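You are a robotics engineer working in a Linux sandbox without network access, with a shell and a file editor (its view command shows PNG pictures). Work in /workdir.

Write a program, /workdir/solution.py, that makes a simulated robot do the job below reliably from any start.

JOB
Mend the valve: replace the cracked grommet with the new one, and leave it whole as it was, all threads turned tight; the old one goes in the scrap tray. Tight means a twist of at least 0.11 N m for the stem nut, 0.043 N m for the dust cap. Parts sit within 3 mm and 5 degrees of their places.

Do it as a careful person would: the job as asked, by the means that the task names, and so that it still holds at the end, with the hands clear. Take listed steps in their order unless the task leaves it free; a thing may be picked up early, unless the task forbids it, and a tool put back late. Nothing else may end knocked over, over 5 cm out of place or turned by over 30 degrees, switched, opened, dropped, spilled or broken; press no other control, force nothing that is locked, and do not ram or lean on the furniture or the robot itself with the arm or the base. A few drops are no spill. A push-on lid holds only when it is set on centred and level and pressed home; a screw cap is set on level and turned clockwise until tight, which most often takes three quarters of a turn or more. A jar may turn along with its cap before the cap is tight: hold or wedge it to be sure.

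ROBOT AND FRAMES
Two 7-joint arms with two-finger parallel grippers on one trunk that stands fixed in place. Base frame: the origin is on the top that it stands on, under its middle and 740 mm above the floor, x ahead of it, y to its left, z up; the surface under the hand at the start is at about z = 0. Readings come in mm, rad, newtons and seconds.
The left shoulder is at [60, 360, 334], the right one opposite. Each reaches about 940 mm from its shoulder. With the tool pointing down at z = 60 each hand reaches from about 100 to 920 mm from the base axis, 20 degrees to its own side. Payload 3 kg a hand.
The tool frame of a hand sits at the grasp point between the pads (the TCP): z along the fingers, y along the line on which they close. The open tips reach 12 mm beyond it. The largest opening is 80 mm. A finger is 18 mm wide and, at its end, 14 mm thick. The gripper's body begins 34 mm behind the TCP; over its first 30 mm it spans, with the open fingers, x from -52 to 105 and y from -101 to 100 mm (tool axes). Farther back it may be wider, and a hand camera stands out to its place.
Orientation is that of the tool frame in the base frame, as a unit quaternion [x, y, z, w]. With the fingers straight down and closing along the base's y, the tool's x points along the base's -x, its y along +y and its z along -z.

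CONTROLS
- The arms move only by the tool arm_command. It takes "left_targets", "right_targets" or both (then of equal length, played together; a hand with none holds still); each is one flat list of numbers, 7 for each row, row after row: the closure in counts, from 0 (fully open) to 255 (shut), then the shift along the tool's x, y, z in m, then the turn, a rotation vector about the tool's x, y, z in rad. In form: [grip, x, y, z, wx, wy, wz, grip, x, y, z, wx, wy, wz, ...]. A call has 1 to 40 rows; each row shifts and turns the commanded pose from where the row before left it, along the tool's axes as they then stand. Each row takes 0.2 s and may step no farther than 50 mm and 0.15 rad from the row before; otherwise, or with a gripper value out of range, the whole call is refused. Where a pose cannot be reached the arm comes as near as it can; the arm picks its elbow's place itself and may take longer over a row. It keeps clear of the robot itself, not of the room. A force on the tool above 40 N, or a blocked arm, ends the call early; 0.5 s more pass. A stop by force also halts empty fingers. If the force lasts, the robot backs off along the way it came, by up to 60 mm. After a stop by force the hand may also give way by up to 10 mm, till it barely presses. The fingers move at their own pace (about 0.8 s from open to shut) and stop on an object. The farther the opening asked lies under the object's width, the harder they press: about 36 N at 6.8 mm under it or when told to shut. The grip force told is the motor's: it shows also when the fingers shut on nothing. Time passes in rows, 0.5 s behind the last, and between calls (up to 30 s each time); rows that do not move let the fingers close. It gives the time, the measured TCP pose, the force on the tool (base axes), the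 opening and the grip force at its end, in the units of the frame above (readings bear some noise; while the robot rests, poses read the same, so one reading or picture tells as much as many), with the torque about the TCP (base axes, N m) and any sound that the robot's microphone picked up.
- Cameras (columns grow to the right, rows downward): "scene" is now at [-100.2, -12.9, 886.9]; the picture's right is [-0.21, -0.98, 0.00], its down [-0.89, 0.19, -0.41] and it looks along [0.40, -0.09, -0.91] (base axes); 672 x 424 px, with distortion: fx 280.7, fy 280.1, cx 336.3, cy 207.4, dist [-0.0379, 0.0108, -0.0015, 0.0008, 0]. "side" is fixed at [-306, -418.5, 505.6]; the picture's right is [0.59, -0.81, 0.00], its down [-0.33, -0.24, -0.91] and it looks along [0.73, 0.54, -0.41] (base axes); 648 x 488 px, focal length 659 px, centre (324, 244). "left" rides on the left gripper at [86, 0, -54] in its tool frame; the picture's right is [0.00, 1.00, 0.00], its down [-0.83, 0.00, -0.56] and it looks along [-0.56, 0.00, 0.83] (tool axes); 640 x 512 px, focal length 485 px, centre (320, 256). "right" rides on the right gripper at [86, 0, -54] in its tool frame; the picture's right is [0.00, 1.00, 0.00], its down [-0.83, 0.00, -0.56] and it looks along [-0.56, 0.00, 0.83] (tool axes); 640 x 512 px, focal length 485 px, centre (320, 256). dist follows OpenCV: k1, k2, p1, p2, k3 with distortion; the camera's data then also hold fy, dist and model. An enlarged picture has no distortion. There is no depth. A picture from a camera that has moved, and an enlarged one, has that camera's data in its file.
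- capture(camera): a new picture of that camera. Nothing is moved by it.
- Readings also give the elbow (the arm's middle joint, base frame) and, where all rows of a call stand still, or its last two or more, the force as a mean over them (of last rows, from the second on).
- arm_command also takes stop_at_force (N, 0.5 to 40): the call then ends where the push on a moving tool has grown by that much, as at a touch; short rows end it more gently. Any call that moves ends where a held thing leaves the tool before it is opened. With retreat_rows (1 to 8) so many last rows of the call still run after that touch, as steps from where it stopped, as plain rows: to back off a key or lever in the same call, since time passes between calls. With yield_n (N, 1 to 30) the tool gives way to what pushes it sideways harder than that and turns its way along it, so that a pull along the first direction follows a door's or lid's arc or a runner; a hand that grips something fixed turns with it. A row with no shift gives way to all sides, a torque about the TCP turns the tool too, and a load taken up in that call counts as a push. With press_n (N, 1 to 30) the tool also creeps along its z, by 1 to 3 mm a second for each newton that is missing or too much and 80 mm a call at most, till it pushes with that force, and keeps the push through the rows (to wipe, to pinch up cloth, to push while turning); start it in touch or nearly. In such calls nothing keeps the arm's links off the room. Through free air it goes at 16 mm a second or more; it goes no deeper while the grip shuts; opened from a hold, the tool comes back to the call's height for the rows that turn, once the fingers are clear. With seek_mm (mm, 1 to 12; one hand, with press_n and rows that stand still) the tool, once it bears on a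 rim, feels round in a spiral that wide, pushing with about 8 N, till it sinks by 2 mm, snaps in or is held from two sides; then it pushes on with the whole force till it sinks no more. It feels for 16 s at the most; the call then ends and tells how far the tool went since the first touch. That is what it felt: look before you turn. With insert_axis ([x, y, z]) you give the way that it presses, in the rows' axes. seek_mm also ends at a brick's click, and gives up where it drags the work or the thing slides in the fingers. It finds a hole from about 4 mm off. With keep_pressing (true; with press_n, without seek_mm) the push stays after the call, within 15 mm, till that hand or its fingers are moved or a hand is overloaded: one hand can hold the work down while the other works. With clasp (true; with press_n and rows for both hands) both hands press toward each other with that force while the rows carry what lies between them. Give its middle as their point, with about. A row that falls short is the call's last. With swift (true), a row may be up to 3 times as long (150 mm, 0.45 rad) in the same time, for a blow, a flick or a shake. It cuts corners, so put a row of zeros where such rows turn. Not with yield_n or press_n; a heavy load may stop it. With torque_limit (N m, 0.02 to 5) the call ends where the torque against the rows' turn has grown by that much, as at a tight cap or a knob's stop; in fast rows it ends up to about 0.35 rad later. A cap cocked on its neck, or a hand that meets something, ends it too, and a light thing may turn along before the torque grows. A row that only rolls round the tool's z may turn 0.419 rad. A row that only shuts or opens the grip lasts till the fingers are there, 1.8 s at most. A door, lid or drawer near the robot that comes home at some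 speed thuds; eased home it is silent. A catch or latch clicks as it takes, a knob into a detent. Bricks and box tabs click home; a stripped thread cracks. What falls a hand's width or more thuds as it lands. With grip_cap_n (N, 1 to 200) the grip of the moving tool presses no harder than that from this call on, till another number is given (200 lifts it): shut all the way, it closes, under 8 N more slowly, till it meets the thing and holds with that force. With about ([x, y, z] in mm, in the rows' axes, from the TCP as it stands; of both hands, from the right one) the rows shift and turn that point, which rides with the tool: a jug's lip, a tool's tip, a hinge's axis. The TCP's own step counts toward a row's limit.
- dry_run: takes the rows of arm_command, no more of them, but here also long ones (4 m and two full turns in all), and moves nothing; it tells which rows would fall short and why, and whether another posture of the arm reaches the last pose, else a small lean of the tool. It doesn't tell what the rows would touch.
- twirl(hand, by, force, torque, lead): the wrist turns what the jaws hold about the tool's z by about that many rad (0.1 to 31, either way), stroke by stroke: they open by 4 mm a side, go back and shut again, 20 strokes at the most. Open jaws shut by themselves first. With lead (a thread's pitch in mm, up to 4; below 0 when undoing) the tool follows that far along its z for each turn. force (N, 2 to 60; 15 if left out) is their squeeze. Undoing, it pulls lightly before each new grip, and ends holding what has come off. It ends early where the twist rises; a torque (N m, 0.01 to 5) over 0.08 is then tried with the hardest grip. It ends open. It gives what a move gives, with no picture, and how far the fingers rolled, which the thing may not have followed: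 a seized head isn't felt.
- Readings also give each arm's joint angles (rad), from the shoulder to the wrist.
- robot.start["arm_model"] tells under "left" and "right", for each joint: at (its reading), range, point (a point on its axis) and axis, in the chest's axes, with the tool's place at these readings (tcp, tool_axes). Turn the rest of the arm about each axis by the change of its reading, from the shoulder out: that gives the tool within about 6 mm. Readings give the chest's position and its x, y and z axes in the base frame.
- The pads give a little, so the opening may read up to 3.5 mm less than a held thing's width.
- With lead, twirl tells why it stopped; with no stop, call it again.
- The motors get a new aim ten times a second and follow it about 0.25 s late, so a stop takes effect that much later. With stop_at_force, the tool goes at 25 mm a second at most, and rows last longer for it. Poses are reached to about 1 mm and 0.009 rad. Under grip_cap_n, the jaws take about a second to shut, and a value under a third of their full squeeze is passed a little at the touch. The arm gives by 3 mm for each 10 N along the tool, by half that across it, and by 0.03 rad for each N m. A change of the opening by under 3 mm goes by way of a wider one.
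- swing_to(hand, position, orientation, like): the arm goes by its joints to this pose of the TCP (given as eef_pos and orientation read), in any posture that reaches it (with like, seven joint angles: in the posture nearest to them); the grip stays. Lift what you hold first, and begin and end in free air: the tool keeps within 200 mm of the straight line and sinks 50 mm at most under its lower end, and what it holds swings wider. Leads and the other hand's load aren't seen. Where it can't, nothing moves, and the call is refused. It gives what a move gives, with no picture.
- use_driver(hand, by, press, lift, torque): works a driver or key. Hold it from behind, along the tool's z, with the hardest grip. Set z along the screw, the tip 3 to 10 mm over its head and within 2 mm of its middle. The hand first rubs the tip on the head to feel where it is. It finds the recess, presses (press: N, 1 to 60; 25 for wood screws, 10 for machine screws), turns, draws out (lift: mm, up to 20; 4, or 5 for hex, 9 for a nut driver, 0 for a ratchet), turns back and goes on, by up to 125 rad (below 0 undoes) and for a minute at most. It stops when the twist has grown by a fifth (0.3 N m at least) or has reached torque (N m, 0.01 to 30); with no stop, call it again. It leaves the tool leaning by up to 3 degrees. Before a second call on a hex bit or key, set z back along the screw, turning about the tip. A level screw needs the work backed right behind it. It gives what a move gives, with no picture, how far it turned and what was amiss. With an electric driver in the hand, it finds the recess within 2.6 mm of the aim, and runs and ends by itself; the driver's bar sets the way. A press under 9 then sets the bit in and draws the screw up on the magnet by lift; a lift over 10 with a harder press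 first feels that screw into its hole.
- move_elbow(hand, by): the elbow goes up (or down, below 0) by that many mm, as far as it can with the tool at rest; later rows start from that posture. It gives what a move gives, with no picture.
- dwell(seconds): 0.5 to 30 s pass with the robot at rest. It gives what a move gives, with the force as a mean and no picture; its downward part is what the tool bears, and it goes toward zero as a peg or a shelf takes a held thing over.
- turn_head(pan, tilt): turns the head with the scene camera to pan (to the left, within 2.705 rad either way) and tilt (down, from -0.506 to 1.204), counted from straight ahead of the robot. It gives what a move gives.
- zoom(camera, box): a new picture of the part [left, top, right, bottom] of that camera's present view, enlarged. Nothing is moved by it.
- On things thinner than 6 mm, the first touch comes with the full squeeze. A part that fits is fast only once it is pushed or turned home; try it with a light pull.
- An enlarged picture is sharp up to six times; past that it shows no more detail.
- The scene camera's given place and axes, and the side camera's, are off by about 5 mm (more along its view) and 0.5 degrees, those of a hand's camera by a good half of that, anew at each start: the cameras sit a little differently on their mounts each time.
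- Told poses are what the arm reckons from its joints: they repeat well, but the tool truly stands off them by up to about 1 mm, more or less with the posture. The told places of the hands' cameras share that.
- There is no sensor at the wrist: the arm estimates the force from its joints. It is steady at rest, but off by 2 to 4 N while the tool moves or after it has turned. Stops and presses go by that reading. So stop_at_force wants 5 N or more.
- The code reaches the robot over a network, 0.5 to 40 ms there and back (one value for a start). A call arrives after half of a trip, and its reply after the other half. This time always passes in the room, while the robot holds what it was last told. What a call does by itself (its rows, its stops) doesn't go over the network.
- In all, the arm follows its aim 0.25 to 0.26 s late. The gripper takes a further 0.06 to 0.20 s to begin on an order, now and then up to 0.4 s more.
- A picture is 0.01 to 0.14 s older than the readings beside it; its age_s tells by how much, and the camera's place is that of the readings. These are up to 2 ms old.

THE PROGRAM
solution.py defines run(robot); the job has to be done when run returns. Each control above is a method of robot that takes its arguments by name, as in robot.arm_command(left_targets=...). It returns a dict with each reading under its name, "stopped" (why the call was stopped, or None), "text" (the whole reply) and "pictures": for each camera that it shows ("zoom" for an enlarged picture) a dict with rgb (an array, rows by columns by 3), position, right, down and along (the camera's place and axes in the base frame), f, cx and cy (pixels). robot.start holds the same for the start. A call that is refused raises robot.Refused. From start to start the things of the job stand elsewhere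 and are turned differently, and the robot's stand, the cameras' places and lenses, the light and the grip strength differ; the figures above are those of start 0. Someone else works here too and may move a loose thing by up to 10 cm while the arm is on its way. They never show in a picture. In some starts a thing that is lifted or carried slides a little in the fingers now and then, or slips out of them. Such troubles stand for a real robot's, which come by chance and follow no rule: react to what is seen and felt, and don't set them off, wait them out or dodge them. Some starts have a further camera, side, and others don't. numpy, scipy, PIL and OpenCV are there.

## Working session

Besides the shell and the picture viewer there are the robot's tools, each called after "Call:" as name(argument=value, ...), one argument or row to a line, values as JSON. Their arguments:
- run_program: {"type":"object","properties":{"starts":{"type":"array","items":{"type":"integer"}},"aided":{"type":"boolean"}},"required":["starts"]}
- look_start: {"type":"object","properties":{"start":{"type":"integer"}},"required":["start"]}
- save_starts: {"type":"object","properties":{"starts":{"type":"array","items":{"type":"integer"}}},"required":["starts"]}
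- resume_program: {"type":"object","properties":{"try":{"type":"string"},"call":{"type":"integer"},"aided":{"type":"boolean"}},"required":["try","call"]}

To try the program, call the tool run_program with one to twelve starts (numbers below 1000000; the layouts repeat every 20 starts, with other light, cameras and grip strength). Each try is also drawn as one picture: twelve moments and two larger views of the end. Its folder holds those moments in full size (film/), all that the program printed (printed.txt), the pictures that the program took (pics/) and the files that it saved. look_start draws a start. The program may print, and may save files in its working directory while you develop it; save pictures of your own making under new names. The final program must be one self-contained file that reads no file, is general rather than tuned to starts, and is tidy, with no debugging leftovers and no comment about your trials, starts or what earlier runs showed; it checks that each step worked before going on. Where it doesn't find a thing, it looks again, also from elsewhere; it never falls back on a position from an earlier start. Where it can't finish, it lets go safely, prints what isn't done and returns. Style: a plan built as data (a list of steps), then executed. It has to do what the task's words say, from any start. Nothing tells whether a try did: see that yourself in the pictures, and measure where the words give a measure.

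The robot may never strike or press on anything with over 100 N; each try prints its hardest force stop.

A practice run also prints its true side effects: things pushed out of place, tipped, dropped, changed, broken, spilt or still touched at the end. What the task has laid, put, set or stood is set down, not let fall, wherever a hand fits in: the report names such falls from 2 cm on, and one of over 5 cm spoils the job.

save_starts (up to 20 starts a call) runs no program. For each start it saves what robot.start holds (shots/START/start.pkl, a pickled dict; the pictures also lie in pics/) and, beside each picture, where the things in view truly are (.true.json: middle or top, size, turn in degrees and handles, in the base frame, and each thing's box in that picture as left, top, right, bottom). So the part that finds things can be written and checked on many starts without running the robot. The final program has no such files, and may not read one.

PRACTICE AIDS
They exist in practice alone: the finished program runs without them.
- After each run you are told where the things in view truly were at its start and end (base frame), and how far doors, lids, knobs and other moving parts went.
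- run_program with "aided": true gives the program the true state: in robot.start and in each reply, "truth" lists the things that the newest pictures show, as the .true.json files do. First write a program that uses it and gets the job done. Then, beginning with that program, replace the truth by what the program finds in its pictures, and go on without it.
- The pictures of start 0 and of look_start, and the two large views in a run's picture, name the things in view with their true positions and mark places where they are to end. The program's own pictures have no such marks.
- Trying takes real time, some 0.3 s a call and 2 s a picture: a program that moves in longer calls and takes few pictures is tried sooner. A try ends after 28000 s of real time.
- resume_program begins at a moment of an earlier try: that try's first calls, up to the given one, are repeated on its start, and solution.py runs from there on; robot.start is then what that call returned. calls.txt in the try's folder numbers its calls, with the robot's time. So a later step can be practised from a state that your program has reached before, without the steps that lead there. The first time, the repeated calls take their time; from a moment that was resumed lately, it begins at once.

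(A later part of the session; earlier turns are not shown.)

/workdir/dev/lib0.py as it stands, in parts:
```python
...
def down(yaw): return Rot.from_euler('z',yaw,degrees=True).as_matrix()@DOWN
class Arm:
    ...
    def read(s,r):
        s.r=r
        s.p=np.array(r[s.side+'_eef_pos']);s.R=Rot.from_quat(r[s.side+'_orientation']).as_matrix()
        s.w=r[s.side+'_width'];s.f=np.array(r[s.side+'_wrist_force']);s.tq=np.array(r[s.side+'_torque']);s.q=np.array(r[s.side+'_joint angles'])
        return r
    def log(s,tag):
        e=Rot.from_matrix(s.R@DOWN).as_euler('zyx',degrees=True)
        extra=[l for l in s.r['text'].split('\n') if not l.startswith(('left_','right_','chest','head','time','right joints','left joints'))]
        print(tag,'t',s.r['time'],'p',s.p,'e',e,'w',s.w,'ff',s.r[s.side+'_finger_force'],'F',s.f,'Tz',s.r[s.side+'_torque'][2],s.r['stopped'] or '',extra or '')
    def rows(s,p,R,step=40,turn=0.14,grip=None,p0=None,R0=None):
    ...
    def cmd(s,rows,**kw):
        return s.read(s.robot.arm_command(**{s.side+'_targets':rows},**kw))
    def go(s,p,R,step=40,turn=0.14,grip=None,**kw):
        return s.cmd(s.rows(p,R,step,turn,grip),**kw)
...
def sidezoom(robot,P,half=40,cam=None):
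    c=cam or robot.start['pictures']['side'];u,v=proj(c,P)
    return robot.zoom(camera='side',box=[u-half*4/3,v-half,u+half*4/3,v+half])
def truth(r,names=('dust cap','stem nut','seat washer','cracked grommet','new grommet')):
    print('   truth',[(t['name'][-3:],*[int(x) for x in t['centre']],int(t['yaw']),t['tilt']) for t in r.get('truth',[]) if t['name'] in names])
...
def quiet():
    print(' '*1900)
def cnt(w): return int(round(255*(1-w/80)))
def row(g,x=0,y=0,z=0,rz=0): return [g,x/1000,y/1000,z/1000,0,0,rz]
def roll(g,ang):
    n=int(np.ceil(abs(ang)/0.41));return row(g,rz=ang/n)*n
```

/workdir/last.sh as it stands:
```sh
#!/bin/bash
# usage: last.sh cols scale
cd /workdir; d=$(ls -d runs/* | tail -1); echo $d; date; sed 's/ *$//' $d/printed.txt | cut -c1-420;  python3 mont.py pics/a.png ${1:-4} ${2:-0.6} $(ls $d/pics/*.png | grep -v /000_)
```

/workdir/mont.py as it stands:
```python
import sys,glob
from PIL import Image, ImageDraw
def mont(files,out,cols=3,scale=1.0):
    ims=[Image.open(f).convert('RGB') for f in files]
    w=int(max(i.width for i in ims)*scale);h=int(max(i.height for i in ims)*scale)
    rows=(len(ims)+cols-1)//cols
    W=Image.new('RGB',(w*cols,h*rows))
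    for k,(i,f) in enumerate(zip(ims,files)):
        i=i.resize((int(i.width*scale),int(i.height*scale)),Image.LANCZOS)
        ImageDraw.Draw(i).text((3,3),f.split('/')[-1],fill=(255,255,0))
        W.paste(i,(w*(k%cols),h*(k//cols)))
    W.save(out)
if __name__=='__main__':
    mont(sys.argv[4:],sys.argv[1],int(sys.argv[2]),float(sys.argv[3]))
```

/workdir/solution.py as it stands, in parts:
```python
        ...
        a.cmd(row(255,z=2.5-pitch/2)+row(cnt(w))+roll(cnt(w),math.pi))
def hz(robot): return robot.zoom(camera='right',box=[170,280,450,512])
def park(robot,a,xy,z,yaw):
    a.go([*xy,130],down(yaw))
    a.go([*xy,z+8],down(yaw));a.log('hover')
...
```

```bash
/workdir/last.sh 4 0.6
```

```text
runs/006_start0
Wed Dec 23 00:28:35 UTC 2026
hover t 70.1 p [189.5 -39.5  20.9] e [89.68 -0.08 -0.41] w 11.4 ff 13.4 F [ 0.5 -1.9  3.2] Tz 0.19
touch t 71.8 p [189.3 -39.8  12.8] e [89.68 -0.08 -0.41] w 11.4 ff 13.1 F [1.1 1.2 0.7] Tz -0.05 stopped in row 6 (right hand): the force on the tool passed its limit at 40 N (the readings are from after the stop); the commanded pose is now the measured one ['stops so far: 1, the hardest at 40 N', 'stopped in row 6 (right hand): the force on the tool passed its limit at 40 N (the readings are from after the stop); th
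rel t 73.3 p [189.  -39.6  32.9] e [89.68 -0.08 -0.41] w 30.6 ff 0.1 F [ 0.4 -0.9  1. ] Tz -0.02  ['stops so far: 1, the hardest at 40 N']
   truth [('met', 287, -8, 20, -80, 0), ('her', 250, 100, 68, -90, 0), ('nut', 250, 100, 78, -90, 0), ('cap', 189, -40, 7, -23, 0), ('met', 250, 100, 62, -90, 0)]
table t 78.5 p [160.6 -60.2  12.6] e [90.16 -0.08 -0.08] w 80.0 ff 0.1 F [ 0.  -0.1  0.8] Tz 0.0 stopped in row 6 (right hand): the force on the tool passed its limit at 40 N (the readings are from after the stop); the commanded pose is now the measured one ['stops so far: 2, the hardest at 40 N', 'stopped in row 6 (right hand): the force on the tool passed its limit at 40 N (the readings are from after the stop); th
pre t 87.0 p [250.7 100.2 110.1] e [ 0.34  0.23 -0.12] w 25.7 ff 0.1 F [-0.7  3.2 -3.2] Tz -0.03  ['stops so far: 2, the hardest at 40 N']
at t 87.7 p [249.5 100.5  83. ] e [-0.11 -0.34  0.34] w 25.7 ff 0.2 F [-1.7  4.2 -2.2] Tz -0.01  ['stops so far: 2, the hardest at 40 N']
turned t 90.5 p [250.2  99.7  83.6] e [179.89  -0.11  -0.11] w 14.7 ff 21.5 F [ 1.8 -6.4  4.6] Tz 0.07  ['stops so far: 2, the hardest at 40 N']
turned t 97.0 p [250.5  99.6  84.2] e [-179.89   -0.11    0.23] w 14.8 ff 19.0 F [ 5.  -1.5  0.8] Tz -0.01  ['stops so far: 2, the hardest at 40 N']
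turned t 103.3 p [250.6  99.8  84.1] e [179.89   0.    -0.11] w 14.8 ff 18.4 F [ 3.5 -5.2  0.6] Tz -0.04  ['stops so far: 2, the hardest at 40 N']
turned t 109.7 p [250.4  99.6  84.7] e [-179.77   -0.11    0.  ] w 14.8 ff 18.8 F [ 4.1 -2.1  1.6] Tz 0.06  ['stops so far: 2, the hardest at 40 N']
turned t 116.2 p [250.2  99.7  85.5] e [-179.89   -0.11    0.11] w 14.8 ff 19.2 F [ 1.8 -6.1  2.5] Tz -0.05  ['stops so far: 2, the hardest at 40 N']
turned t 122.4 p [250.8  99.8  85.6] e [-179.89   -0.23    0.  ] w 14.8 ff 18.0 F [ 4.9 -3.9  2.1] Tz -0.07  ['stops so far: 2, the hardest at 40 N']
turned t 128.8 p [250.7  99.8  86.3] e [179.77  -0.23  -0.  ] w 14.8 ff 19.1 F [ 2.3 -5.7  1.4] Tz -0.01  ['stops so far: 2, the hardest at 40 N']
turned t 135.1 p [250.3  99.7  86.6] e [-179.89   -0.11    0.23] w 14.8 ff 17.9 F [ 2.8 -4.7  1. ] Tz -0.12  ['stops so far: 2, the hardest at 40 N']
turned t 141.4 p [250.6  99.8  87.7] e [-179.77   -0.46    0.12] w 14.8 ff 18.3 F [ 1.9 -3.2  3.4] Tz 0.06  ['stops so far: 2, the hardest at 40 N']
turned t 147.7 p [250.3  99.8  87.9] e [-179.77    0.     -0.  ] w 14.8 ff 17.6 F [ 2.6 -6.1  0.7] Tz 0.01  ['stops so far: 2, the hardest at 40 N']
turned t 154.3 p [250.7  99.5  89. ] e [179.77  -0.11  -0.  ] w 14.8 ff 18.4 F [ 2.4 -3.8  5.4] Tz -0.04  ['stops so far: 2, the hardest at 40 N']
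turned t 160.7 p [250.5  99.7  89.5] e [-179.89   -0.23    0.11] w 14.8 ff 19.0 F [ 3.2 -2.8  4.4] Tz 0.06  ['stops so far: 2, the hardest at 40 N']
turned t 167.0 p [250.4  99.8  89.8] e [-179.66   -0.11    0.23] w 14.8 ff 18.2 F [ 2.9 -1.7  1.6] Tz -0.07  ['stops so far: 2, the hardest at 40 N']
free t 167.7 p [249.8 100.1  91.9] e [-179.89   -0.11    0.23] w 14.8 ff 18.8 F [ 2.6 -2.3  1.7] Tz -0.07  ['stops so far: 2, the hardest at 40 N']
up t 169.9 p [249.  100.  131.4] e [179.89  -0.     0.23] w 14.8 ff 18.0 F [ 1.2 -2.4  0.9] Tz -0.17  ['stops so far: 2, the hardest at 40 N']
   truth [('met', 287, -8, 20, -80, 0), ('her', 250, 100, 68, -91, 0), ('nut', 248, 100, 127, 90, 0), ('cap', 189, -40, 7, -23, 0), ('met', 250, 100, 62, -90, 0)]
hover t 175.9 p [190.7 -79.8  21. ] e [90.16  0.    0.32] w 14.8 ff 18.6 F [-0.3 -0.9 -0.3] Tz 0.02  ['stops so far: 2, the hardest at 40 N']
touch t 177.8 p [190.  -79.6  12.7] e [90.16  0.    0.16] w 14.8 ff 18.2 F [-0.2  0.4 -0.1] Tz -0.09 stopped in row 6 (right hand): the force on the tool changed by as much as was asked; the commanded pose now lies on the row's line, as far along as the tool got ['stops so far: 2, the hardest at 40 N', "stopped in row 6 (right hand): the force on the tool changed by as much as was asked; the commanded pose now lies o
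rel t 179.7 p [190.4 -79.8  32.7] e [90.16  0.    0.16] w 29.8 ff 0.0 F [0.3 0.6 2.3] Tz 0.04  ['stops so far: 2, the hardest at 40 N']
   truth [('met', 287, -8, 20, -80, 0), ('her', 250, 100, 68, -91, 0), ('nut', 190, -79, 8, 0, 0), ('cap', 189, -40, 7, -23, 0), ('met', 250, 100, 62, -90, 0)]
```

View /workdir/pics/a.png

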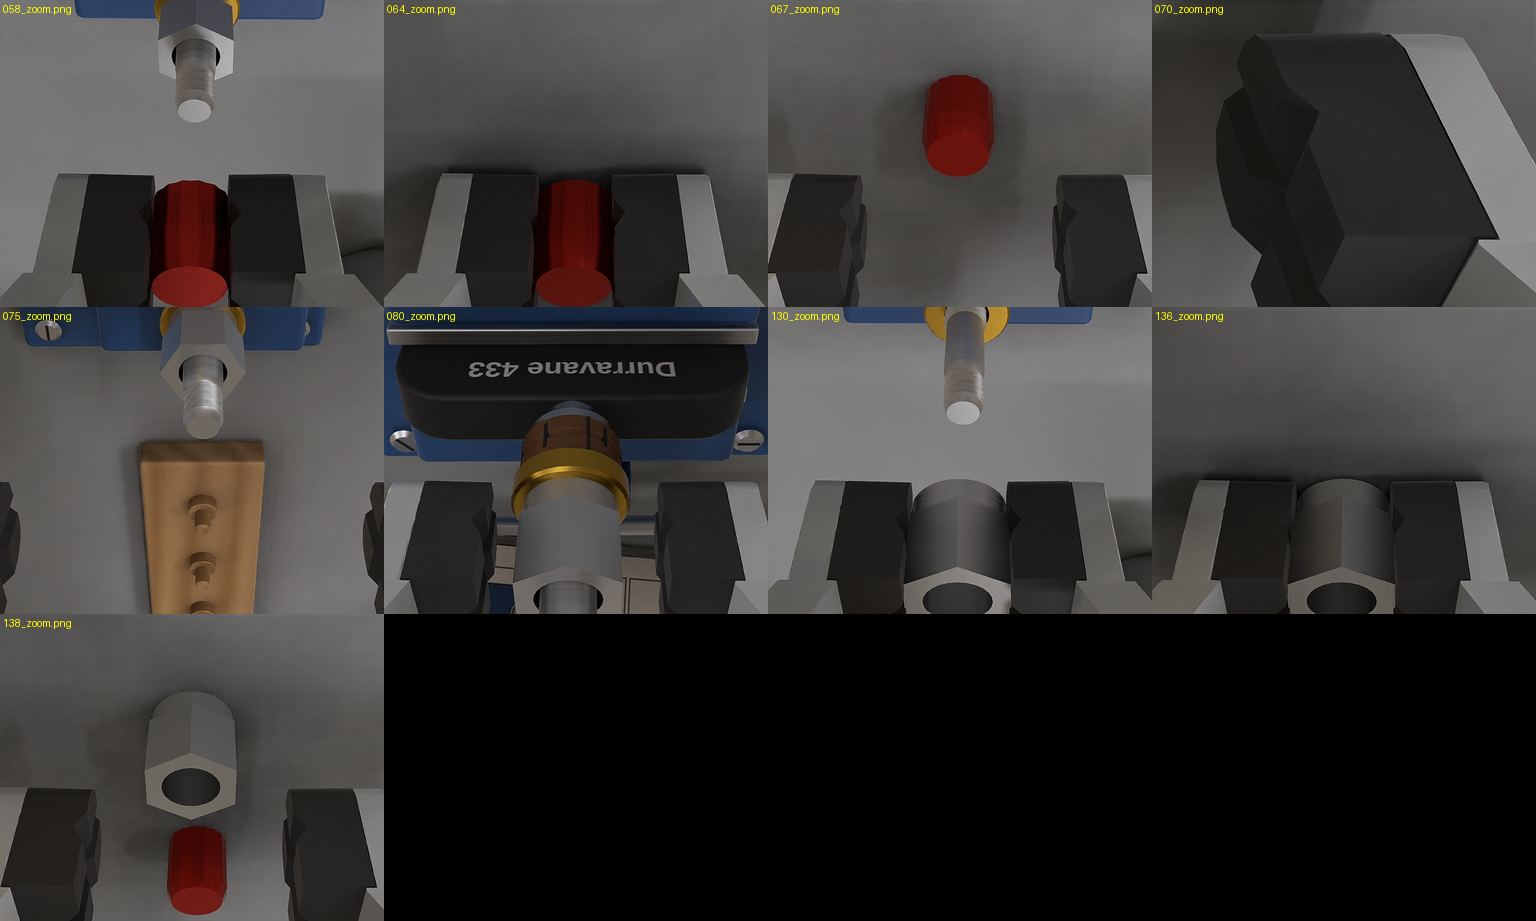

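```bash
cd /workdir; tail -2 runs/006_start0/calls.txt; head -2 runs/006_start0/calls.txt
python3 - <<'EOF'
s=open('/workdir/dev/lib0.py').read()
s=s.replace("""'right joints','left joints'""","""'right joints','left joints','stops so far','stopped in'""").replace("s.r['stopped'] or ''","(s.r['stopped'] or '')[:100]")
s+='''
def hz(robot): return robot.zoom(camera='right',box=[170,280,450,512])
'''
open('/workdir/dev/lib0.py','w').write(s)
EOF
cat > dev/e5.py <<'EOF'
def desc(a,xy,z,yaw,grip=None):
    a.go([*xy,max(z+30,130)],down(yaw),grip=grip)
    a.go([*xy,z+15],down(yaw),step=15)
    a.go([*xy,z],down(yaw),step=5);a.log('at')
def run(robot):
    a=Arm(robot,'right');a.grip=cnt(30)
    desc(a,[250.2,99.8],78.5,90,cnt(30))
    hz(robot)
    a.cmd(row(255),grip_cap_n=15);a.grip=255;a.log('shut')
    sidezoom(robot,[250,100,80],25)
    a.cmd(row(255,z=-4)*12);a.log('up')
    truth(hz(robot))
    desc(a,[150,-100],16,90)
    a.cmd(row(255,z=0.5)*12,stop_at_force=5);a.log('touch')
    a.cmd(row(cnt(30))+row(cnt(30),z=-10)*2);a.grip=cnt(30)
    truth(hz(robot))
    a.go([150,-100,130],down(90))
    desc(a,[250.2,99.8],70,90,cnt(30))
    hz(robot)
    a.cmd(row(255),grip_cap_n=15);a.grip=255;a.log('shut')
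    a.cmd(row(255,z=-2)*3);a.log('up')
    a.cmd(row(255,z=-4)*12);a.log('up')
    truth(hz(robot))
    sidezoom(robot,[250,100,80],25)
    desc(a,[270,-160],20,90)
    a.cmd(row(255,z=0.5)*12,stop_at_force=5);a.log('touch')
    a.cmd(row(cnt(30))+row(cnt(30),z=-10)*2);a.grip=cnt(30)
    truth(robot.capture(camera='right'))
    a.go([270,-160,130],down(90))
    desc(a,[287,-8],50,90)
    hz(robot)
    a.go([287,-8,28],down(90),step=5);a.log('at')
    a.cmd(row(255),grip_cap_n=15);a.grip=255;a.log('shut')
    a.cmd(row(255,z=-4)*5);a.log('up')
    truth(hz(robot))
    a.go([287,-8,130],down(90))
    desc(a,[250.2,99.8],118,90)
    truth(hz(robot))
    a.go([250.2,99.8,75],down(90),step=2,stop_at_force=6);a.log('ins')
    a.cmd(row(255,z=0.5)*16,stop_at_force=5);a.log('touch')
    a.cmd(row(cnt(30))+row(cnt(30),z=-10)*5);a.grip=cnt(30)
    truth(robot.capture(camera='right'))
    quiet()
EOF
cat dev/lib0.py dev/e5.py > solution.py
```

```text
112 179.8 s zoom
113 181.3 s arm_command
1 2.1 s arm_command
2 4.3 s arm_command
```

Call:
resume_program(
  try="runs/006_start0",
  call=113,
  aided=true,
)

```text
start 0: the program crashed; ended at 186 s after 5 calls; force stops 2, the hardest at 40 N; side effects: vr washer is still touched; picture: runs/007_start0/film.png
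truly, at the start (base frame, mm): new grommet middle [287.0, -8.0, 20.0], turned -80.0 degrees; seat washer middle [250.0, 100.0, 68.0], turned -90.0 degrees; stem nut middle [250.0, 100.0, 78.0], turned -90.0 degrees; dust cap middle [250.0, 100.0, 97.0], turned -90.0 degrees; cracked grommet middle [250.0, 100.0, 62.0], turned -90.0 degrees; scrap top [270.0, -160.0, 4.0], turned -90.0 degrees; leaflet middle [472.0, 152.0, 133.0], turned -99.0 degrees; peg stand middle [250.0, 300.0, 13.0], turned -90.0 degrees
truly, at the end (base frame, mm): new grommet middle [287.0, -8.0, 20.0], turned -80.0 degrees; seat washer middle [250.0, 100.0, 69.0], turned -91.0 degrees; stem nut middle [190.0, -79.0, 8.0], turned 0.0 degrees; dust cap middle [189.0, -40.0, 7.0], turned -23.0 degrees; cracked grommet middle [250.0, 100.0, 62.0], turned -90.0 degrees; scrap top [270.0, -160.0, 4.0], turned -90.0 degrees; round peg block middle [287.0, -8.0, 13.0], turned -80.0 degrees; peg stand middle [250.0, 300.0, 13.0], turned -90.0 degrees; leaflet middle [472.0, 152.0, 133.0], turned -99.0 degrees; scrap tray middle [270.0, -160.0, 14.0], turned -90.0 degrees
at t 184.8 p [250.2 100.   78.7] e [90.16 -0.   -0.16] w 29.8 ff 0.1 F [-0.4  0.7  1.1] Tz 0.0  
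shut t 186.4 p [250.5  99.9  78.8] e [90.16  0.   -0.  ] w 18.2 ff 12.8 F [-2.2  0.4  0.9] Tz -0.06  
Traceback (most recent call last):
  File "solution.py", line 65, in run
    sidezoom(robot,[250,100,80],25)
    ~~~~~~~~^^^^^^^^^^^^^^^^^^^^^^^
  File "solution.py", line 40, in sidezoom
    c=cam or robot.start['pictures']['side'];u,v=proj(c,P)
             ~~~~~~~~~~~~~~~~~~~~~~~^^^^^^^^
KeyError: 'side'
```

```bash
/workdir/last.sh 5 0.55
```

```text
runs/007_start0
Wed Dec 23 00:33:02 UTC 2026
at t 184.8 p [250.2 100.   78.7] e [90.16 -0.   -0.16] w 29.8 ff 0.1 F [-0.4  0.7  1.1] Tz 0.0
shut t 186.4 p [250.5  99.9  78.8] e [90.16  0.   -0.  ] w 18.2 ff 12.8 F [-2.2  0.4  0.9] Tz -0.06
Traceback (most recent call last):
  File "solution.py", line 65, in run
    sidezoom(robot,[250,100,80],25)
    ~~~~~~~~^^^^^^^^^^^^^^^^^^^^^^^
  File "solution.py", line 40, in sidezoom
    c=cam or robot.start['pictures']['side'];u,v=proj(c,P)
             ~~~~~~~~~~~~~~~~~~~~~~~^^^^^^^^
KeyError: 'side'
```

View /workdir/pics/a.png

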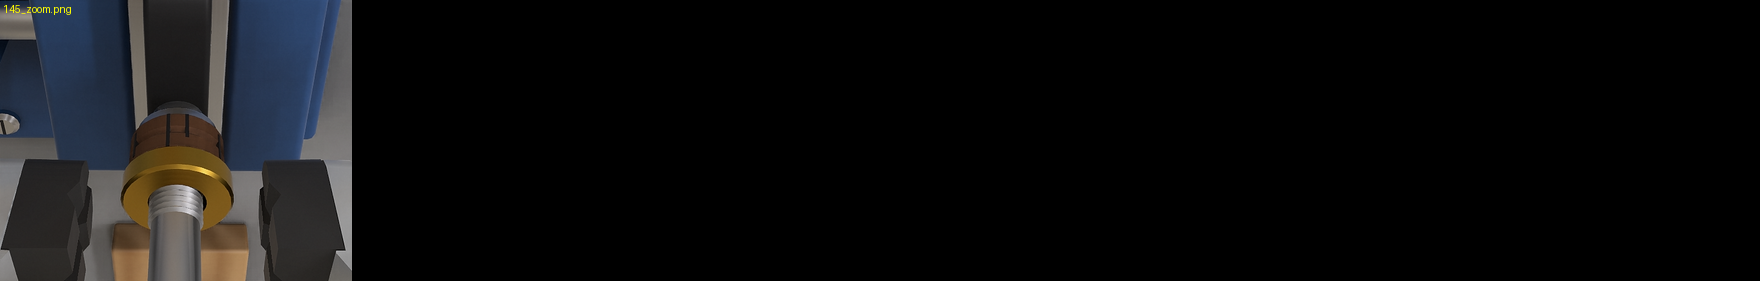

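```bash
cd /workdir; python3 - <<'EOF'
s=open('/workdir/dev/lib0.py').read()
s=s.replace("c=cam or robot.start['pictures']['side']","c=cam or pickle.load(open('/workdir/shots/0/start.pkl','rb'))['pictures']['side']")
open('/workdir/dev/lib0.py','w').write(s)
EOF
cat dev/lib0.py dev/e5.py > solution.py
```

```text
(no output)
```

Call:
resume_program(
  try="runs/006_start0",
  call=113,
  aided=true,
)

```text
start 0: the program ran to its end; ended at 246 s after 48 calls; force stops 0; side effects: none; picture: runs/008_start0/film.png
truly, at the start (base frame, mm): new grommet middle [287.0, -8.0, 20.0], turned -80.0 degrees; seat washer middle [250.0, 100.0, 68.0], turned -90.0 degrees; stem nut middle [250.0, 100.0, 78.0], turned -90.0 degrees; dust cap middle [250.0, 100.0, 97.0], turned -90.0 degrees; cracked grommet middle [250.0, 100.0, 62.0], turned -90.0 degrees; scrap top [270.0, -160.0, 4.0], turned -90.0 degrees; leaflet middle [472.0, 152.0, 133.0], turned -99.0 degrees; peg stand middle [250.0, 300.0, 13.0], turned -90.0 degrees
truly, at the end (base frame, mm): new grommet middle [250.0, 100.0, 62.0], turned -79.0 degrees; seat washer middle [150.0, -100.0, 2.0], turned -92.0 degrees; stem nut middle [190.0, -79.0, 8.0], turned 0.0 degrees; cracked grommet middle [270.0, -161.0, 8.0], turned -114.0 degrees; scrap top [270.0, -160.0, 4.0], turned -90.0 degrees; leaflet middle [473.0, 152.0, 133.0], turned -99.0 degrees; peg stand middle [250.0, 300.0, 13.0], turned -90.0 degrees; scrap tray middle [270.0, -160.0, 14.0], turned -90.0 degrees
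 13.9 F [ 2.5 -2.4  1.5] Tz 0.06  
   truth [('met', 250, 99, 111, -80, 0), ('her', 150, -100, 2, -92, 0), ('nut', 190, -79, 8, 0, 0), ('met', 270, -161, 8, -114, 0)]
ins t 240.1 p [250.   99.7  76.4] e [90.4  0.  -0. ] w 16.2 ff 14.4 F [ 0.5  0.1 -1. ] Tz -0.04  
touch t 243.9 p [250.4  99.7  69.2] e [90.4  -0.16  0.  ] w 16.2 ff 13.9 F [-0.3  1.1  1.1] Tz 0.06 stopped in row 16 (right hand): the force on the tool changed by as much as was asked; the commanded 
   truth [('met', 250, 100, 62, -79, 0), ('her', 150, -100, 2, -92, 0), ('nut', 190, -79, 8, 0, 0), ('met', 270, -161, 8, -114, 0)]
```

```bash
/workdir/last.sh 4 0.6
```

```text
runs/008_start0
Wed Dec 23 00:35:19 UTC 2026
at t 184.8 p [250.2 100.   78.7] e [90.16 -0.   -0.16] w 29.8 ff 0.1 F [-0.4  0.7  1.1] Tz 0.0
shut t 186.4 p [250.5  99.9  78.8] e [90.16  0.   -0.  ] w 18.2 ff 12.8 F [-2.2  0.4  0.9] Tz -0.06
up t 189.3 p [250.3  99.3 126.6] e [90.16 -0.   -0.16] w 18.2 ff 13.3 F [-1.6 -0.7  0.7] Tz -0.17
   truth [('her', 250, 99, 117, -91, 0), ('nut', 190, -79, 8, 0, 0), ('cap', 189, -40, 7, -23, 0), ('met', 250, 100, 62, -90, 0)]
at t 194.6 p [ 150.3 -100.3   16.2] e [90.16  0.08 -0.41] w 18.2 ff 12.9 F [1.1 0.9 1.8] Tz 0.03
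touch t 197.5 p [ 150.4 -100.3   12. ] e [90.16  0.08 -0.41] w 18.2 ff 13.2 F [-1.3 -0.4  0.7] Tz -0.11 stopped in row 12 (right hand): the force on the tool changed by as much as was asked; the commanded
   truth [('her', 150, -100, 2, -92, 0), ('nut', 190, -79, 8, 0, 0), ('cap', 189, -40, 7, -23, 0), ('met', 250, 100, 62, -90, 0)]
at t 204.4 p [250.3  99.9  70.4] e [89.84  0.08  0.24] w 30.2 ff 0.1 F [ 0.  -0.2 -0.4] Tz -0.12
shut t 205.9 p [250.4  99.9  70.4] e [90.    0.08 -0.08] w 16.5 ff 14.2 F [-2.  -1.3  1. ] Tz -0.09
up t 207.0 p [250.3 100.1  76.5] e [89.84  0.24 -0.08] w 16.5 ff 14.0 F [-0.1  0.4 -0.6] Tz -0.1
up t 209.9 p [250.5  99.7 124.4] e [89.84  0.08 -0.08] w 16.5 ff 14.7 F [ 0.3 -0.1 -2.4] Tz -0.17
   truth [('her', 150, -100, 2, -92, 0), ('nut', 190, -79, 8, 0, 0), ('cap', 189, -40, 7, -23, 0), ('met', 250, 99, 117, -90, 1)]
at t 215.9 p [ 269.1 -161.1   20.6] e [89.84 -0.24 -0.24] w 15.3 ff 14.1 F [-2.6  1.  -2.2] Tz -0.14
touch t 218.3 p [ 269.3 -160.4   16.6] e [89.84 -0.24 -0.24] w 15.3 ff 14.2 F [ 1.2 -1.3  1.5] Tz 0.15 stopped in row 9 (right hand): the force on the tool changed by as much as was asked; the commanded
   truth [('her', 150, -100, 2, -92, 0), ('nut', 190, -79, 8, 0, 0), ('met', 270, -161, 8, -114, 0)]
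at t 225.7 p [287.3  -7.3  50.9] e [90.49 -0.08 -0.08] w 30.4 ff 0.0 F [ 1.5 -0.7  2.3] Tz 0.01
at t 227.3 p [286.6  -8.   27.6] e [89.92 -0.    0.32] w 30.4 ff 0.0 F [ 1.9 -1.9  2.2] Tz 0.13
shut t 229.0 p [286.6  -8.   27.4] e [89.92 -0.    0.32] w 16.2 ff 14.1 F [ 1.5 -3.   2.1] Tz 0.07
up t 230.5 p [286.1  -8.1  47.4] e [89.84 -0.    0.32] w 16.2 ff 14.1 F [ 1.8 -0.8  0.9] Tz -0.01
   truth [('met', 286, -8, 40, -80, 0), ('her', 150, -100, 2, -92, 0), ('nut', 190, -79, 8, 0, 0), ('met', 270, -161, 8, -114, 0)]
at t 235.2 p [250.7  99.2 117.6] e [89.84  0.32  0.16] w 16.2 ff 13.9 F [ 2.5 -2.4  1.5] Tz 0.06
   truth [('met', 250, 99, 111, -80, 0), ('her', 150, -100, 2, -92, 0), ('nut', 190, -79, 8, 0, 0), ('met', 270, -161, 8, -114, 0)]
ins t 240.1 p [250.   99.7  76.4] e [90.4  0.  -0. ] w 16.2 ff 14.4 F [ 0.5  0.1 -1. ] Tz -0.04
touch t 243.9 p [250.4  99.7  69.2] e [90.4  -0.16  0.  ] w 16.2 ff 13.9 F [-0.3  1.1  1.1] Tz 0.06 stopped in row 16 (right hand): the force on the tool changed by as much as was asked; the commanded
   truth [('met', 250, 100, 62, -79, 0), ('her', 150, -100, 2, -92, 0), ('nut', 190, -79, 8, 0, 0), ('met', 270, -161, 8, -114, 0)]
```

View /workdir/pics/a.png

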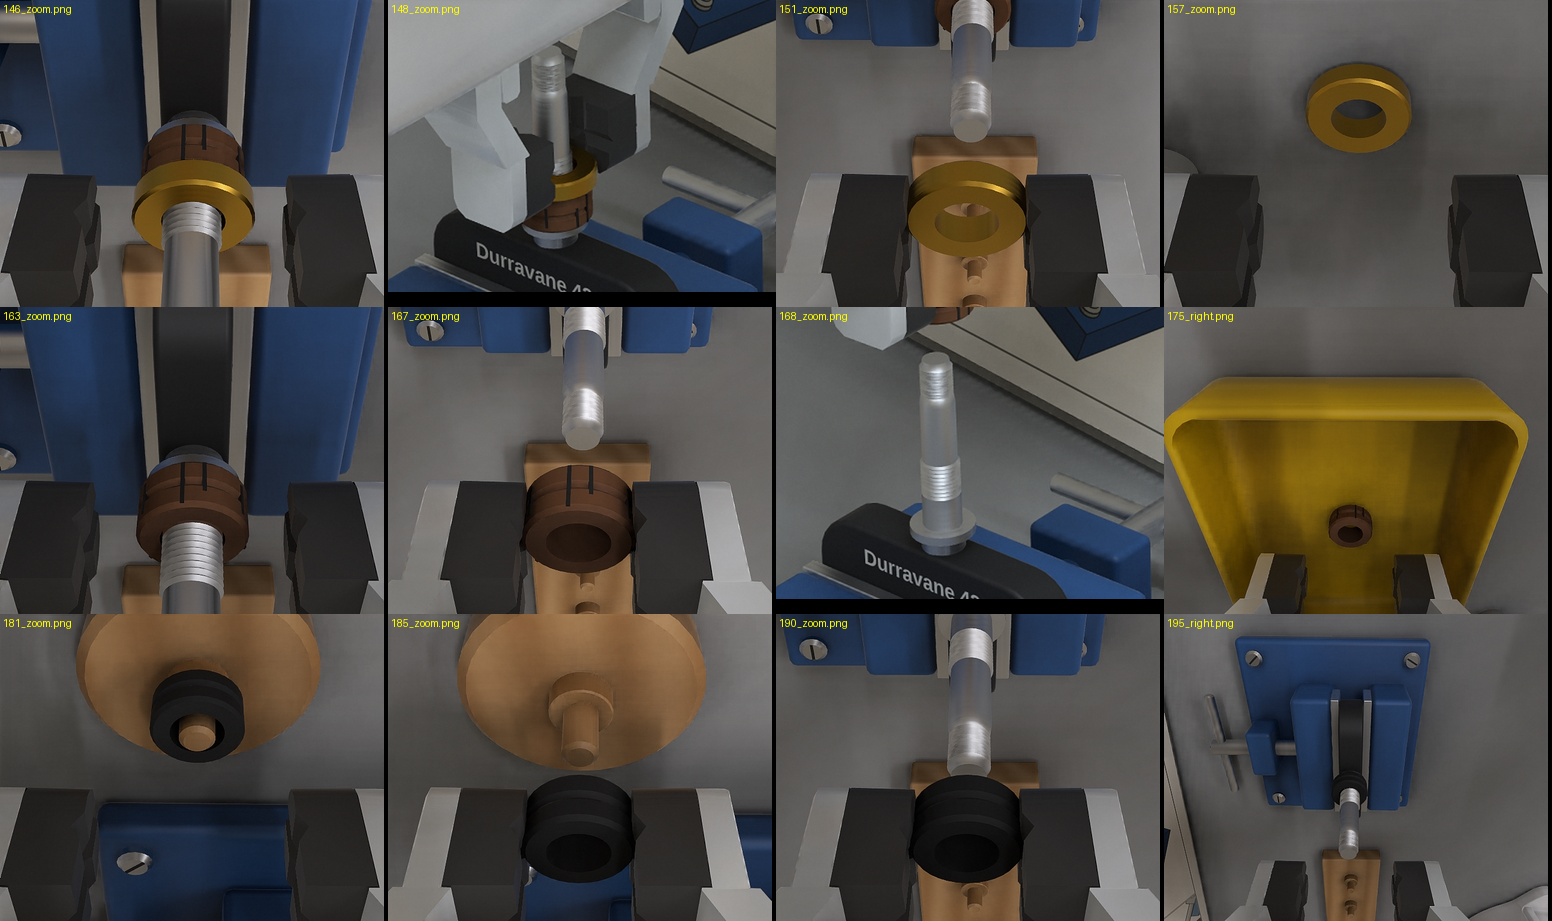

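```bash
cd /workdir; tail -1 runs/008_start0/calls.txt
cat >> dev/lib0.py <<'EOF'
def desc(a,xy,z,yaw,grip=None):
    a.go([*xy,max(z+30,130)],down(yaw),grip=grip)
    a.go([*xy,z+15],down(yaw),step=15)
    a.go([*xy,z],down(yaw),step=5);a.log('at')
EOF
cat > dev/e6.py <<'EOF'
def run(robot):
    a=Arm(robot,'right');a.grip=cnt(30)
    a.go([250,100,130],down(90))
    desc(a,[150.3,-100.3],16,90)
    a.cmd(row(a.grip,z=0.5)*7);a.log('low')
    a.cmd(row(255),grip_cap_n=15);a.grip=255;a.log('shut')
    a.go([150,-100,130],down(90))
    desc(a,[250.2,99.8],118,90)
    truth(hz(robot))
    a.go([250.2,99.8,82],down(90),step=2,stop_at_force=6);a.log('ins')
    a.cmd(row(255,z=0.5)*16,stop_at_force=5);a.log('touch')
    a.cmd(row(cnt(26))+row(cnt(26),z=-10)*5);a.grip=cnt(26)
    desc(a,[190,-79.6],16,90)
    a.cmd(row(a.grip,z=0.5)*6);a.log('low')
    a.cmd(row(255),grip_cap_n=15);a.grip=255;a.log('shut')
    a.go([190,-80,130],down(90))
    desc(a,[250.2,99.8],118,180)
    truth(hz(robot))
    a.go([250.2,99.8,94],down(180),step=2,stop_at_force=6);a.log('ins')
    a.cmd(row(255,z=0.5)*16,stop_at_force=5);a.log('touch')
    truth(hz(robot))
    a.cmd(row(255,z=1))
    for k in range(10):
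        a.cmd(row(255)+row(255,z=0.5/8,rz=math.pi/8)*8,grip_cap_n=10);a.log('turned')
        a.cmd(row(cnt(24))+roll(cnt(24),-math.pi))
    truth(hz(robot))
    for j in range(4):
        a.cmd(row(255),grip_cap_n=10);a.log('shut')
        for k in range(12):
            a.cmd(row(255,z=0.5/12,rz=math.pi/12)+row(255)*3);a.log('t')
            if a.w>15.3: break
        else:
            a.cmd(row(cnt(24))+roll(cnt(24),-math.pi));continue
        break
    truth(hz(robot))
    quiet()
EOF
cat dev/lib0.py dev/e6.py > solution.py
```

```text
161 246.1 s capture
```

Call:
resume_program(
  try="runs/008_start0",
  call=161,
  aided=true,
)

```text
start 0: the program ran to its end; ended at 394 s after 80 calls; force stops 0; side effects: vr nut is still touched; picture: runs/009_start0/film.png
truly, at the start (base frame, mm): new grommet middle [287.0, -8.0, 20.0], turned -80.0 degrees; seat washer middle [250.0, 100.0, 68.0], turned -90.0 degrees; stem nut middle [250.0, 100.0, 78.0], turned -90.0 degrees; dust cap middle [250.0, 100.0, 97.0], turned -90.0 degrees; cracked grommet middle [250.0, 100.0, 62.0], turned -90.0 degrees; scrap top [270.0, -160.0, 4.0], turned -90.0 degrees; leaflet middle [472.0, 152.0, 133.0], turned -99.0 degrees; peg stand middle [250.0, 300.0, 13.0], turned -90.0 degrees
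truly, at the end (base frame, mm): new grommet middle [250.0, 100.0, 62.0], turned -80.0 degrees; seat washer middle [250.0, 100.0, 68.0], turned -94.0 degrees; stem nut middle [250.0, 100.0, 78.0], turned 83.0 degrees; cracked grommet middle [270.0, -161.0, 8.0], turned -90.0 degrees; scrap top [270.0, -160.0, 4.0], turned -90.0 degrees; round peg block middle [286.0, -8.0, 13.0], turned -80.0 degrees; peg stand middle [250.0, 300.0, 13.0], turned -90.0 degrees; leaflet middle [473.0, 152.0, 133.0], turned -99.0 degrees; scrap tray middle [270.0, -160.0, 14.0], turned -90.0 degrees
.16 -0.03 -0.11] w 15.0 ff 9.0 F [-3.4 -2.  -2.6] Tz -0.12  
t t 387.0 p [250.3  98.9  83.1] e [15.06 -0.03 -0.23] w 15.0 ff 9.4 F [ 1.1  0.6 -4.9] Tz -0.19  
t t 388.4 p [250.3  98.8  83.1] e [ 0.34 -0.34 -0.11] w 15.0 ff 9.6 F [-0.2 -0.6 -5.1] Tz -0.19  
shut t 393.0 p [250.2  99.2  83. ] e [-179.66   -0.11   -0.11] w 15.0 ff 9.0 F [-1.3 -4.7 -0.1] Tz -0.09  
t t 394.3 p [250.2  99.1  83.1] e [165.41  -0.21  -0.14] w 15.6 ff 11.6 F [-4.2 -5.3  0.4] Tz -0.05  
   truth [('met', 250, 100, 62, -80, 0), ('her', 250, 100, 68, -94, 0), ('nut', 250, 100, 78, 83, 0), ('met', 270, -161, 8, -90, 0)]
```

```bash
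/workdir/last.sh 4 0.6
```

```text
runs/009_start0
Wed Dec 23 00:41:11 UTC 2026
at t 251.2 p [ 150.  -101.2   16.4] e [90.32  0.08  0.24] w 30.2 ff 0.0 F [ 1.1  0.2 -0.1] Tz -0.14
low t 253.1 p [ 150.  -101.3   13. ] e [90.32  0.08  0.24] w 30.2 ff 0.1 F [ 0.2  2.6 -0.6] Tz -0.11
shut t 254.6 p [ 150.  -101.3   12.9] e [90.32  0.08  0.24] w 18.1 ff 12.3 F [ 0.   2.2 -0.4] Tz -0.1
at t 260.5 p [250.3  99.4 118.4] e [90.    0.08 -0.24] w 18.1 ff 11.9 F [0.3 1.5 1.3] Tz -0.1
   truth [('met', 250, 100, 62, -79, 0), ('her', 250, 101, 108, -92, 0), ('nut', 190, -79, 8, 0, 0), ('met', 270, -161, 8, -90, 0)]
ins t 265.3 p [249.8  99.3  82.3] e [90.    0.08  0.08] w 17.9 ff 14.3 F [-0.5 -5.2 -0.2] Tz 0.08
touch t 268.2 p [250.   99.2  78.2] e [89.92 -0.    0.16] w 17.9 ff 14.0 F [0.6 0.6 0.9] Tz -0.11 stopped in row 12 (right hand): the force on the tool changed by as much as was asked; the commanded
at t 275.7 p [190.2 -79.5  16.1] e [90.   -0.24  0.08] w 26.0 ff 0.0 F [-0.6  0.7 -0.2] Tz -0.07
low t 277.4 p [190.1 -79.4  14.3] e [90.   -0.24  0.08] w 26.0 ff 0.2 F [ 0.6 -0.6 -0.9] Tz -0.12
shut t 278.9 p [190.1 -79.4  14.1] e [90.   -0.24  0.08] w 14.8 ff 15.0 F [0.2 1.  0. ] Tz 0.04
at t 285.8 p [250.8 100.2 118.5] e [179.77   0.34  -0.11] w 14.8 ff 13.9 F [ 0.9 -0.6  0.6] Tz 0.01
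   truth [('met', 250, 100, 62, -79, 0), ('her', 250, 100, 68, -93, 0), ('nut', 251, 101, 111, 90, 0), ('met', 270, -161, 8, -90, 0)]
ins t 289.0 p [249.6 100.3  93.8] e [-179.66   -0.23    0.  ] w 14.8 ff 13.9 F [-0.5 -3.1  1.8] Tz 0.05
touch t 290.3 p [249.5  99.3  92.5] e [-179.66   -0.23    0.12] w 14.7 ff 13.8 F [-0.1 -2.8  1.9] Tz 0.01 stopped in row 4 (right hand): the force on the tool changed by as much as was asked; the commanded
   truth [('met', 250, 100, 62, -79, 0), ('her', 250, 100, 68, -93, 0), ('nut', 250, 100, 85, 90, 0), ('met', 270, -161, 8, -90, 0)]
turned t 293.4 p [250.6  98.8  91.2] e [ 0.   -0.23  0.11] w 14.8 ff 10.7 F [-2.7 -0.7 -1.6] Tz -0.21
turned t 299.9 p [249.6  99.   90. ] e [ 0.23 -0.   -0.11] w 15.0 ff 9.6 F [-2.7  0.  -1.1] Tz -0.18
turned t 305.8 p [250.   99.2  89.4] e [-0.11 -0.11 -0.11] w 14.8 ff 9.4 F [-3.9 -0.8 -2.8] Tz -0.13
turned t 312.0 p [250.   98.9  88.5] e [-0.23 -0.23 -0.34] w 15.0 ff 9.2 F [-3.4 -0.2 -4.3] Tz -0.14
turned t 317.7 p [250.1  98.9  87.8] e [ 0.    0.   -0.23] w 15.0 ff 6.6 F [-2.7  0.7 -4. ] Tz -0.21
turned t 323.8 p [250.   98.9  86.8] e [-0.11 -0.11 -0.34] w 15.0 ff 9.1 F [-4.3 -1.  -2.6] Tz -0.12
turned t 329.8 p [250.4  98.7  86.3] e [ 0.11 -0.11  0.11] w 15.0 ff 7.2 F [-2.8  0.1 -3.5] Tz -0.22
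turned t 335.6 p [250.1  99.   85.7] e [ 0.23  0.11 -0.23] w 15.0 ff 9.2 F [-4.5  0.  -3.5] Tz -0.16
turned t 341.9 p [250.   99.   84.9] e [-0.34 -0.23  0.11] w 15.0 ff 9.5 F [-2.8  0.5 -2.3] Tz -0.2
turned t 347.6 p [249.7  99.   83.9] e [ 0.11 -0.   -0.23] w 15.0 ff 8.8 F [-3.3 -2.  -3.1] Tz -0.12
   truth [('met', 250, 100, 62, -79, 0), ('her', 250, 100, 68, -93, 0), ('nut', 250, 100, 79, 90, 0), ('met', 270, -161, 8, -90, 0)]
shut t 352.2 p [250.5  99.   83.3] e [-179.66   -0.34   -0.23] w 15.0 ff 9.7 F [ 1.4 -5.5  1.2] Tz -0.03
t t 353.6 p [250.5  98.8  83.3] e [165.18  -0.44  -0.17] w 15.0 ff 9.4 F [ 1.1 -2.6 -0.6] Tz -0.05
t t 354.9 p [250.4  98.7  83.4] e [150.34   0.03  -0.11] w 15.0 ff 9.6 F [-1.7 -7.  -1.4] Tz -0.15
t t 356.2 p [250.3  98.7  83.3] e [135.33   0.09  -0.21] w 15.0 ff 9.4 F [-3.6 -7.2 -0.2] Tz -0.03
t t 357.5 p [250.2  98.7  83.4] e [120.41  -0.34  -0.33] w 15.0 ff 10.0 F [-1.8 -6.5  0.2] Tz -0.07
t t 358.8 p [250.1  98.8  83.4] e [105.37  -0.2   -0.3 ] w 15.0 ff 9.2 F [-2.7 -6.2  0. ] Tz -0.1
t t 360.1 p [250.1  99.   83.3] e [90.16 -0.16  0.  ] w 15.0 ff 9.1 F [-1.8 -5.5 -1.7] Tz -0.18
t t 361.5 p [250.1  99.1  83.4] e [75.46 -0.07 -0.09] w 15.0 ff 9.4 F [-2.3 -2.4 -2.7] Tz -0.15
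t t 362.8 p [250.2  99.1  83.4] e [60.26 -0.1   0.06] w 15.0 ff 8.9 F [-0.9 -2.4 -2. ] Tz -0.03
t t 364.1 p [250.3  99.2  83.3] e [45.54 -0.04 -0.11] w 15.0 ff 9.3 F [-1.7 -0.6 -2.3] Tz -0.12
t t 365.4 p [250.4  99.1  83.4] e [30.13 -0.11  0.03] w 15.0 ff 9.6 F [-1.9 -1.5 -3.1] Tz -0.2
t t 366.7 p [250.5  99.1  83.4] e [15.29 -0.03 -0.23] w 15.0 ff 9.9 F [-0.3 -1.1 -4. ] Tz -0.28
t t 368.1 p [250.5  99.   83.4] e [ 0.34 -0.34 -0.11] w 15.0 ff 8.8 F [ 2.2  0.2 -4.5] Tz -0.13
shut t 372.5 p [250.3  98.8  83.4] e [180.    -0.11  -0.23] w 15.0 ff 8.8 F [ 1.1 -3.5  0.5] Tz -0.07
t t 373.8 p [250.3  98.6  83.4] e [165.41  -0.21  -0.14] w 15.0 ff 9.2 F [-0.7 -4.9  1.5] Tz -0.03
t t 375.2 p [250.2  98.5  83.3] e [150.2   -0.16  -0.28] w 15.0 ff 9.5 F [-0.4 -7.4 -0.5] Tz -0.06
t t 376.5 p [250.1  98.5  83.2] e [135.44  -0.08  -0.41] w 15.0 ff 9.6 F [ 0.8 -7.6  1.3] Tz -0.11
t t 377.8 p [250.   98.5  83.2] e [120.25  -0.1   -0.06] w 15.0 ff 9.4 F [-2.  -9.1  1. ] Tz 0.0
t t 379.1 p [249.9  98.6  83.1] e [105.21   0.    -0.  ] w 15.0 ff 9.6 F [-1.5 -4.5 -0.5] Tz -0.12
t t 380.4 p [249.9  98.8  83.2] e [90.16 -0.08 -0.24] w 15.0 ff 9.5 F [-2.9 -5.2 -0.8] Tz -0.07
t t 381.8 p [249.9  98.8  83.2] e [75.21 -0.07 -0.09] w 15.0 ff 9.4 F [-2.5 -2.4 -2.1] Tz -0.15
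t t 383.1 p [250.   98.9  83.2] e [60.51 -0.02 -0.26] w 15.0 ff 10.0 F [-1.7 -2.8 -2.3] Tz -0.17
t t 384.4 p [250.1  98.9  83.2] e [45.54 -0.04 -0.11] w 15.0 ff 8.8 F [-3.8 -0.6 -2.8] Tz -0.18
t t 385.7 p [250.2  98.9  83.2] e [30.16 -0.03 -0.11] w 15.0 ff 9.0 F [-3.4 -2.  -2.6] Tz -0.12
t t 387.0 p [250.3  98.9  83.1] e [15.06 -0.03 -0.23] w 15.0 ff 9.4 F [ 1.1  0.6 -4.9] Tz -0.19
t t 388.4 p [250.3  98.8  83.1] e [ 0.34 -0.34 -0.11] w 15.0 ff 9.6 F [-0.2 -0.6 -5.1] Tz -0.19
shut t 393.0 p [250.2  99.2  83. ] e [-179.66   -0.11   -0.11] w 15.0 ff 9.0 F [-1.3 -4.7 -0.1] Tz -0.09
t t 394.3 p [250.2  99.1  83.1] e [165.41  -0.21  -0.14] w 15.6 ff 11.6 F [-4.2 -5.3  0.4] Tz -0.05
   truth [('met', 250, 100, 62, -80, 0), ('her', 250, 100, 68, -94, 0), ('nut', 250, 100, 78, 83, 0), ('met', 270, -161, 8, -90, 0)]
```

```bash
cd /workdir; tail -5 runs/009_start0/calls.txt
cat > dev/e7.py <<'EOF'
def tq(robot,a,n=6,s=0.5):
    v=[a.read(robot.dwell(seconds=s))['right_torque'][2] for k in range(n)]
    return np.mean(v),np.std(v)
def nutyaw(r): return [(t['yaw'],t['centre'][2]) for t in r['truth'] if t['name']=='stem nut']
def run(robot):
    a=Arm(robot,'right');a.grip=cnt(24)
    print('dwell.5',tq(robot,a,8));print('dwell2',tq(robot,a,5,2))
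    print(a.r['text'])
    a.cmd(row(255),grip_cap_n=200);a.log('shut')
    for k in range(22):
        m=tq(robot,a,4)
        print(k*3,'deg torque %.3f %.3f'%m,a.w,a.r['right_finger_force'],nutyaw(a.r),a.q[6])
        r=a.cmd(row(255,rz=math.radians(3)))
        if 'sound' in r['text']: a.log('snd')
    quiet()
EOF
cat dev/lib0.py dev/e7.py > solution.py
```

```text
237 388.4 s arm_command
238 391.3 s arm_command
239 393.0 s arm_command
240 394.3 s arm_command
241 394.4 s zoom
```

Call:
resume_program(
  try="runs/009_start0",
  call=238,
  aided=true,
)

```text
start 0: the program ran to its end; ended at 521 s after 124 calls; force stops 2, the hardest at 40 N; side effects: none; picture: runs/010_start0/film.png
truly, at the start (base frame, mm): new grommet middle [287.0, -8.0, 20.0], turned -80.0 degrees; seat washer middle [250.0, 100.0, 68.0], turned -90.0 degrees; stem nut middle [250.0, 100.0, 78.0], turned -90.0 degrees; dust cap middle [250.0, 100.0, 97.0], turned -90.0 degrees; cracked grommet middle [250.0, 100.0, 62.0], turned -90.0 degrees; scrap top [270.0, -160.0, 4.0], turned -90.0 degrees; leaflet middle [472.0, 152.0, 133.0], turned -99.0 degrees; peg stand middle [250.0, 300.0, 13.0], turned -90.0 degrees
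truly, at the end (base frame, mm): new grommet middle [250.0, 100.0, 62.0], turned -79.0 degrees; seat washer middle [250.0, 100.0, 68.0], turned -93.0 degrees; stem nut middle [250.0, 100.0, 82.0], turned -128.0 degrees; dust cap middle [189.0, -40.0, 7.0], turned -23.0 degrees; cracked grommet middle [270.0, -161.0, 8.0], turned -90.0 degrees; scrap top [270.0, -160.0, 4.0], turned -90.0 degrees; round peg block middle [286.0, -8.0, 13.0], turned -80.0 degrees; leaflet middle [473.0, 152.0, 133.0], turned -99.0 degrees; peg stand middle [250.0, 300.0, 13.0], turned -90.0 degrees; scrap tray middle [270.0, -160.0, 14.0], turned -90.0 degrees
] -3.217
36 deg torque 0.130 0.031 7.3 36.4 [(-128.0, 82.0)] -3.166
39 deg torque 0.210 0.024 7.3 35.5 [(-128.0, 82.0)] -3.122
42 deg torque 0.125 0.025 7.2 35.5 [(-128.0, 82.0)] -3.075
45 deg torque 0.173 0.048 7.2 35.8 [(-128.0, 82.0)] -3.026
48 deg torque 0.138 0.050 7.2 35.8 [(-128.0, 82.0)] -2.986
51 deg torque 0.247 0.019 7.2 36.1 [(-128.0, 82.0)] -2.939
54 deg torque 0.192 0.058 7.2 36.4 [(-128.0, 82.0)] -2.894
57 deg torque 0.230 0.035 7.2 36.1 [(-128.0, 82.0)] -2.847
60 deg torque 0.095 0.105 7.3 36.0 [(-128.0, 82.0)] -2.805
63 deg torque 0.217 0.015 7.3 35.9 [(-128.0, 82.0)] -2.756
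```

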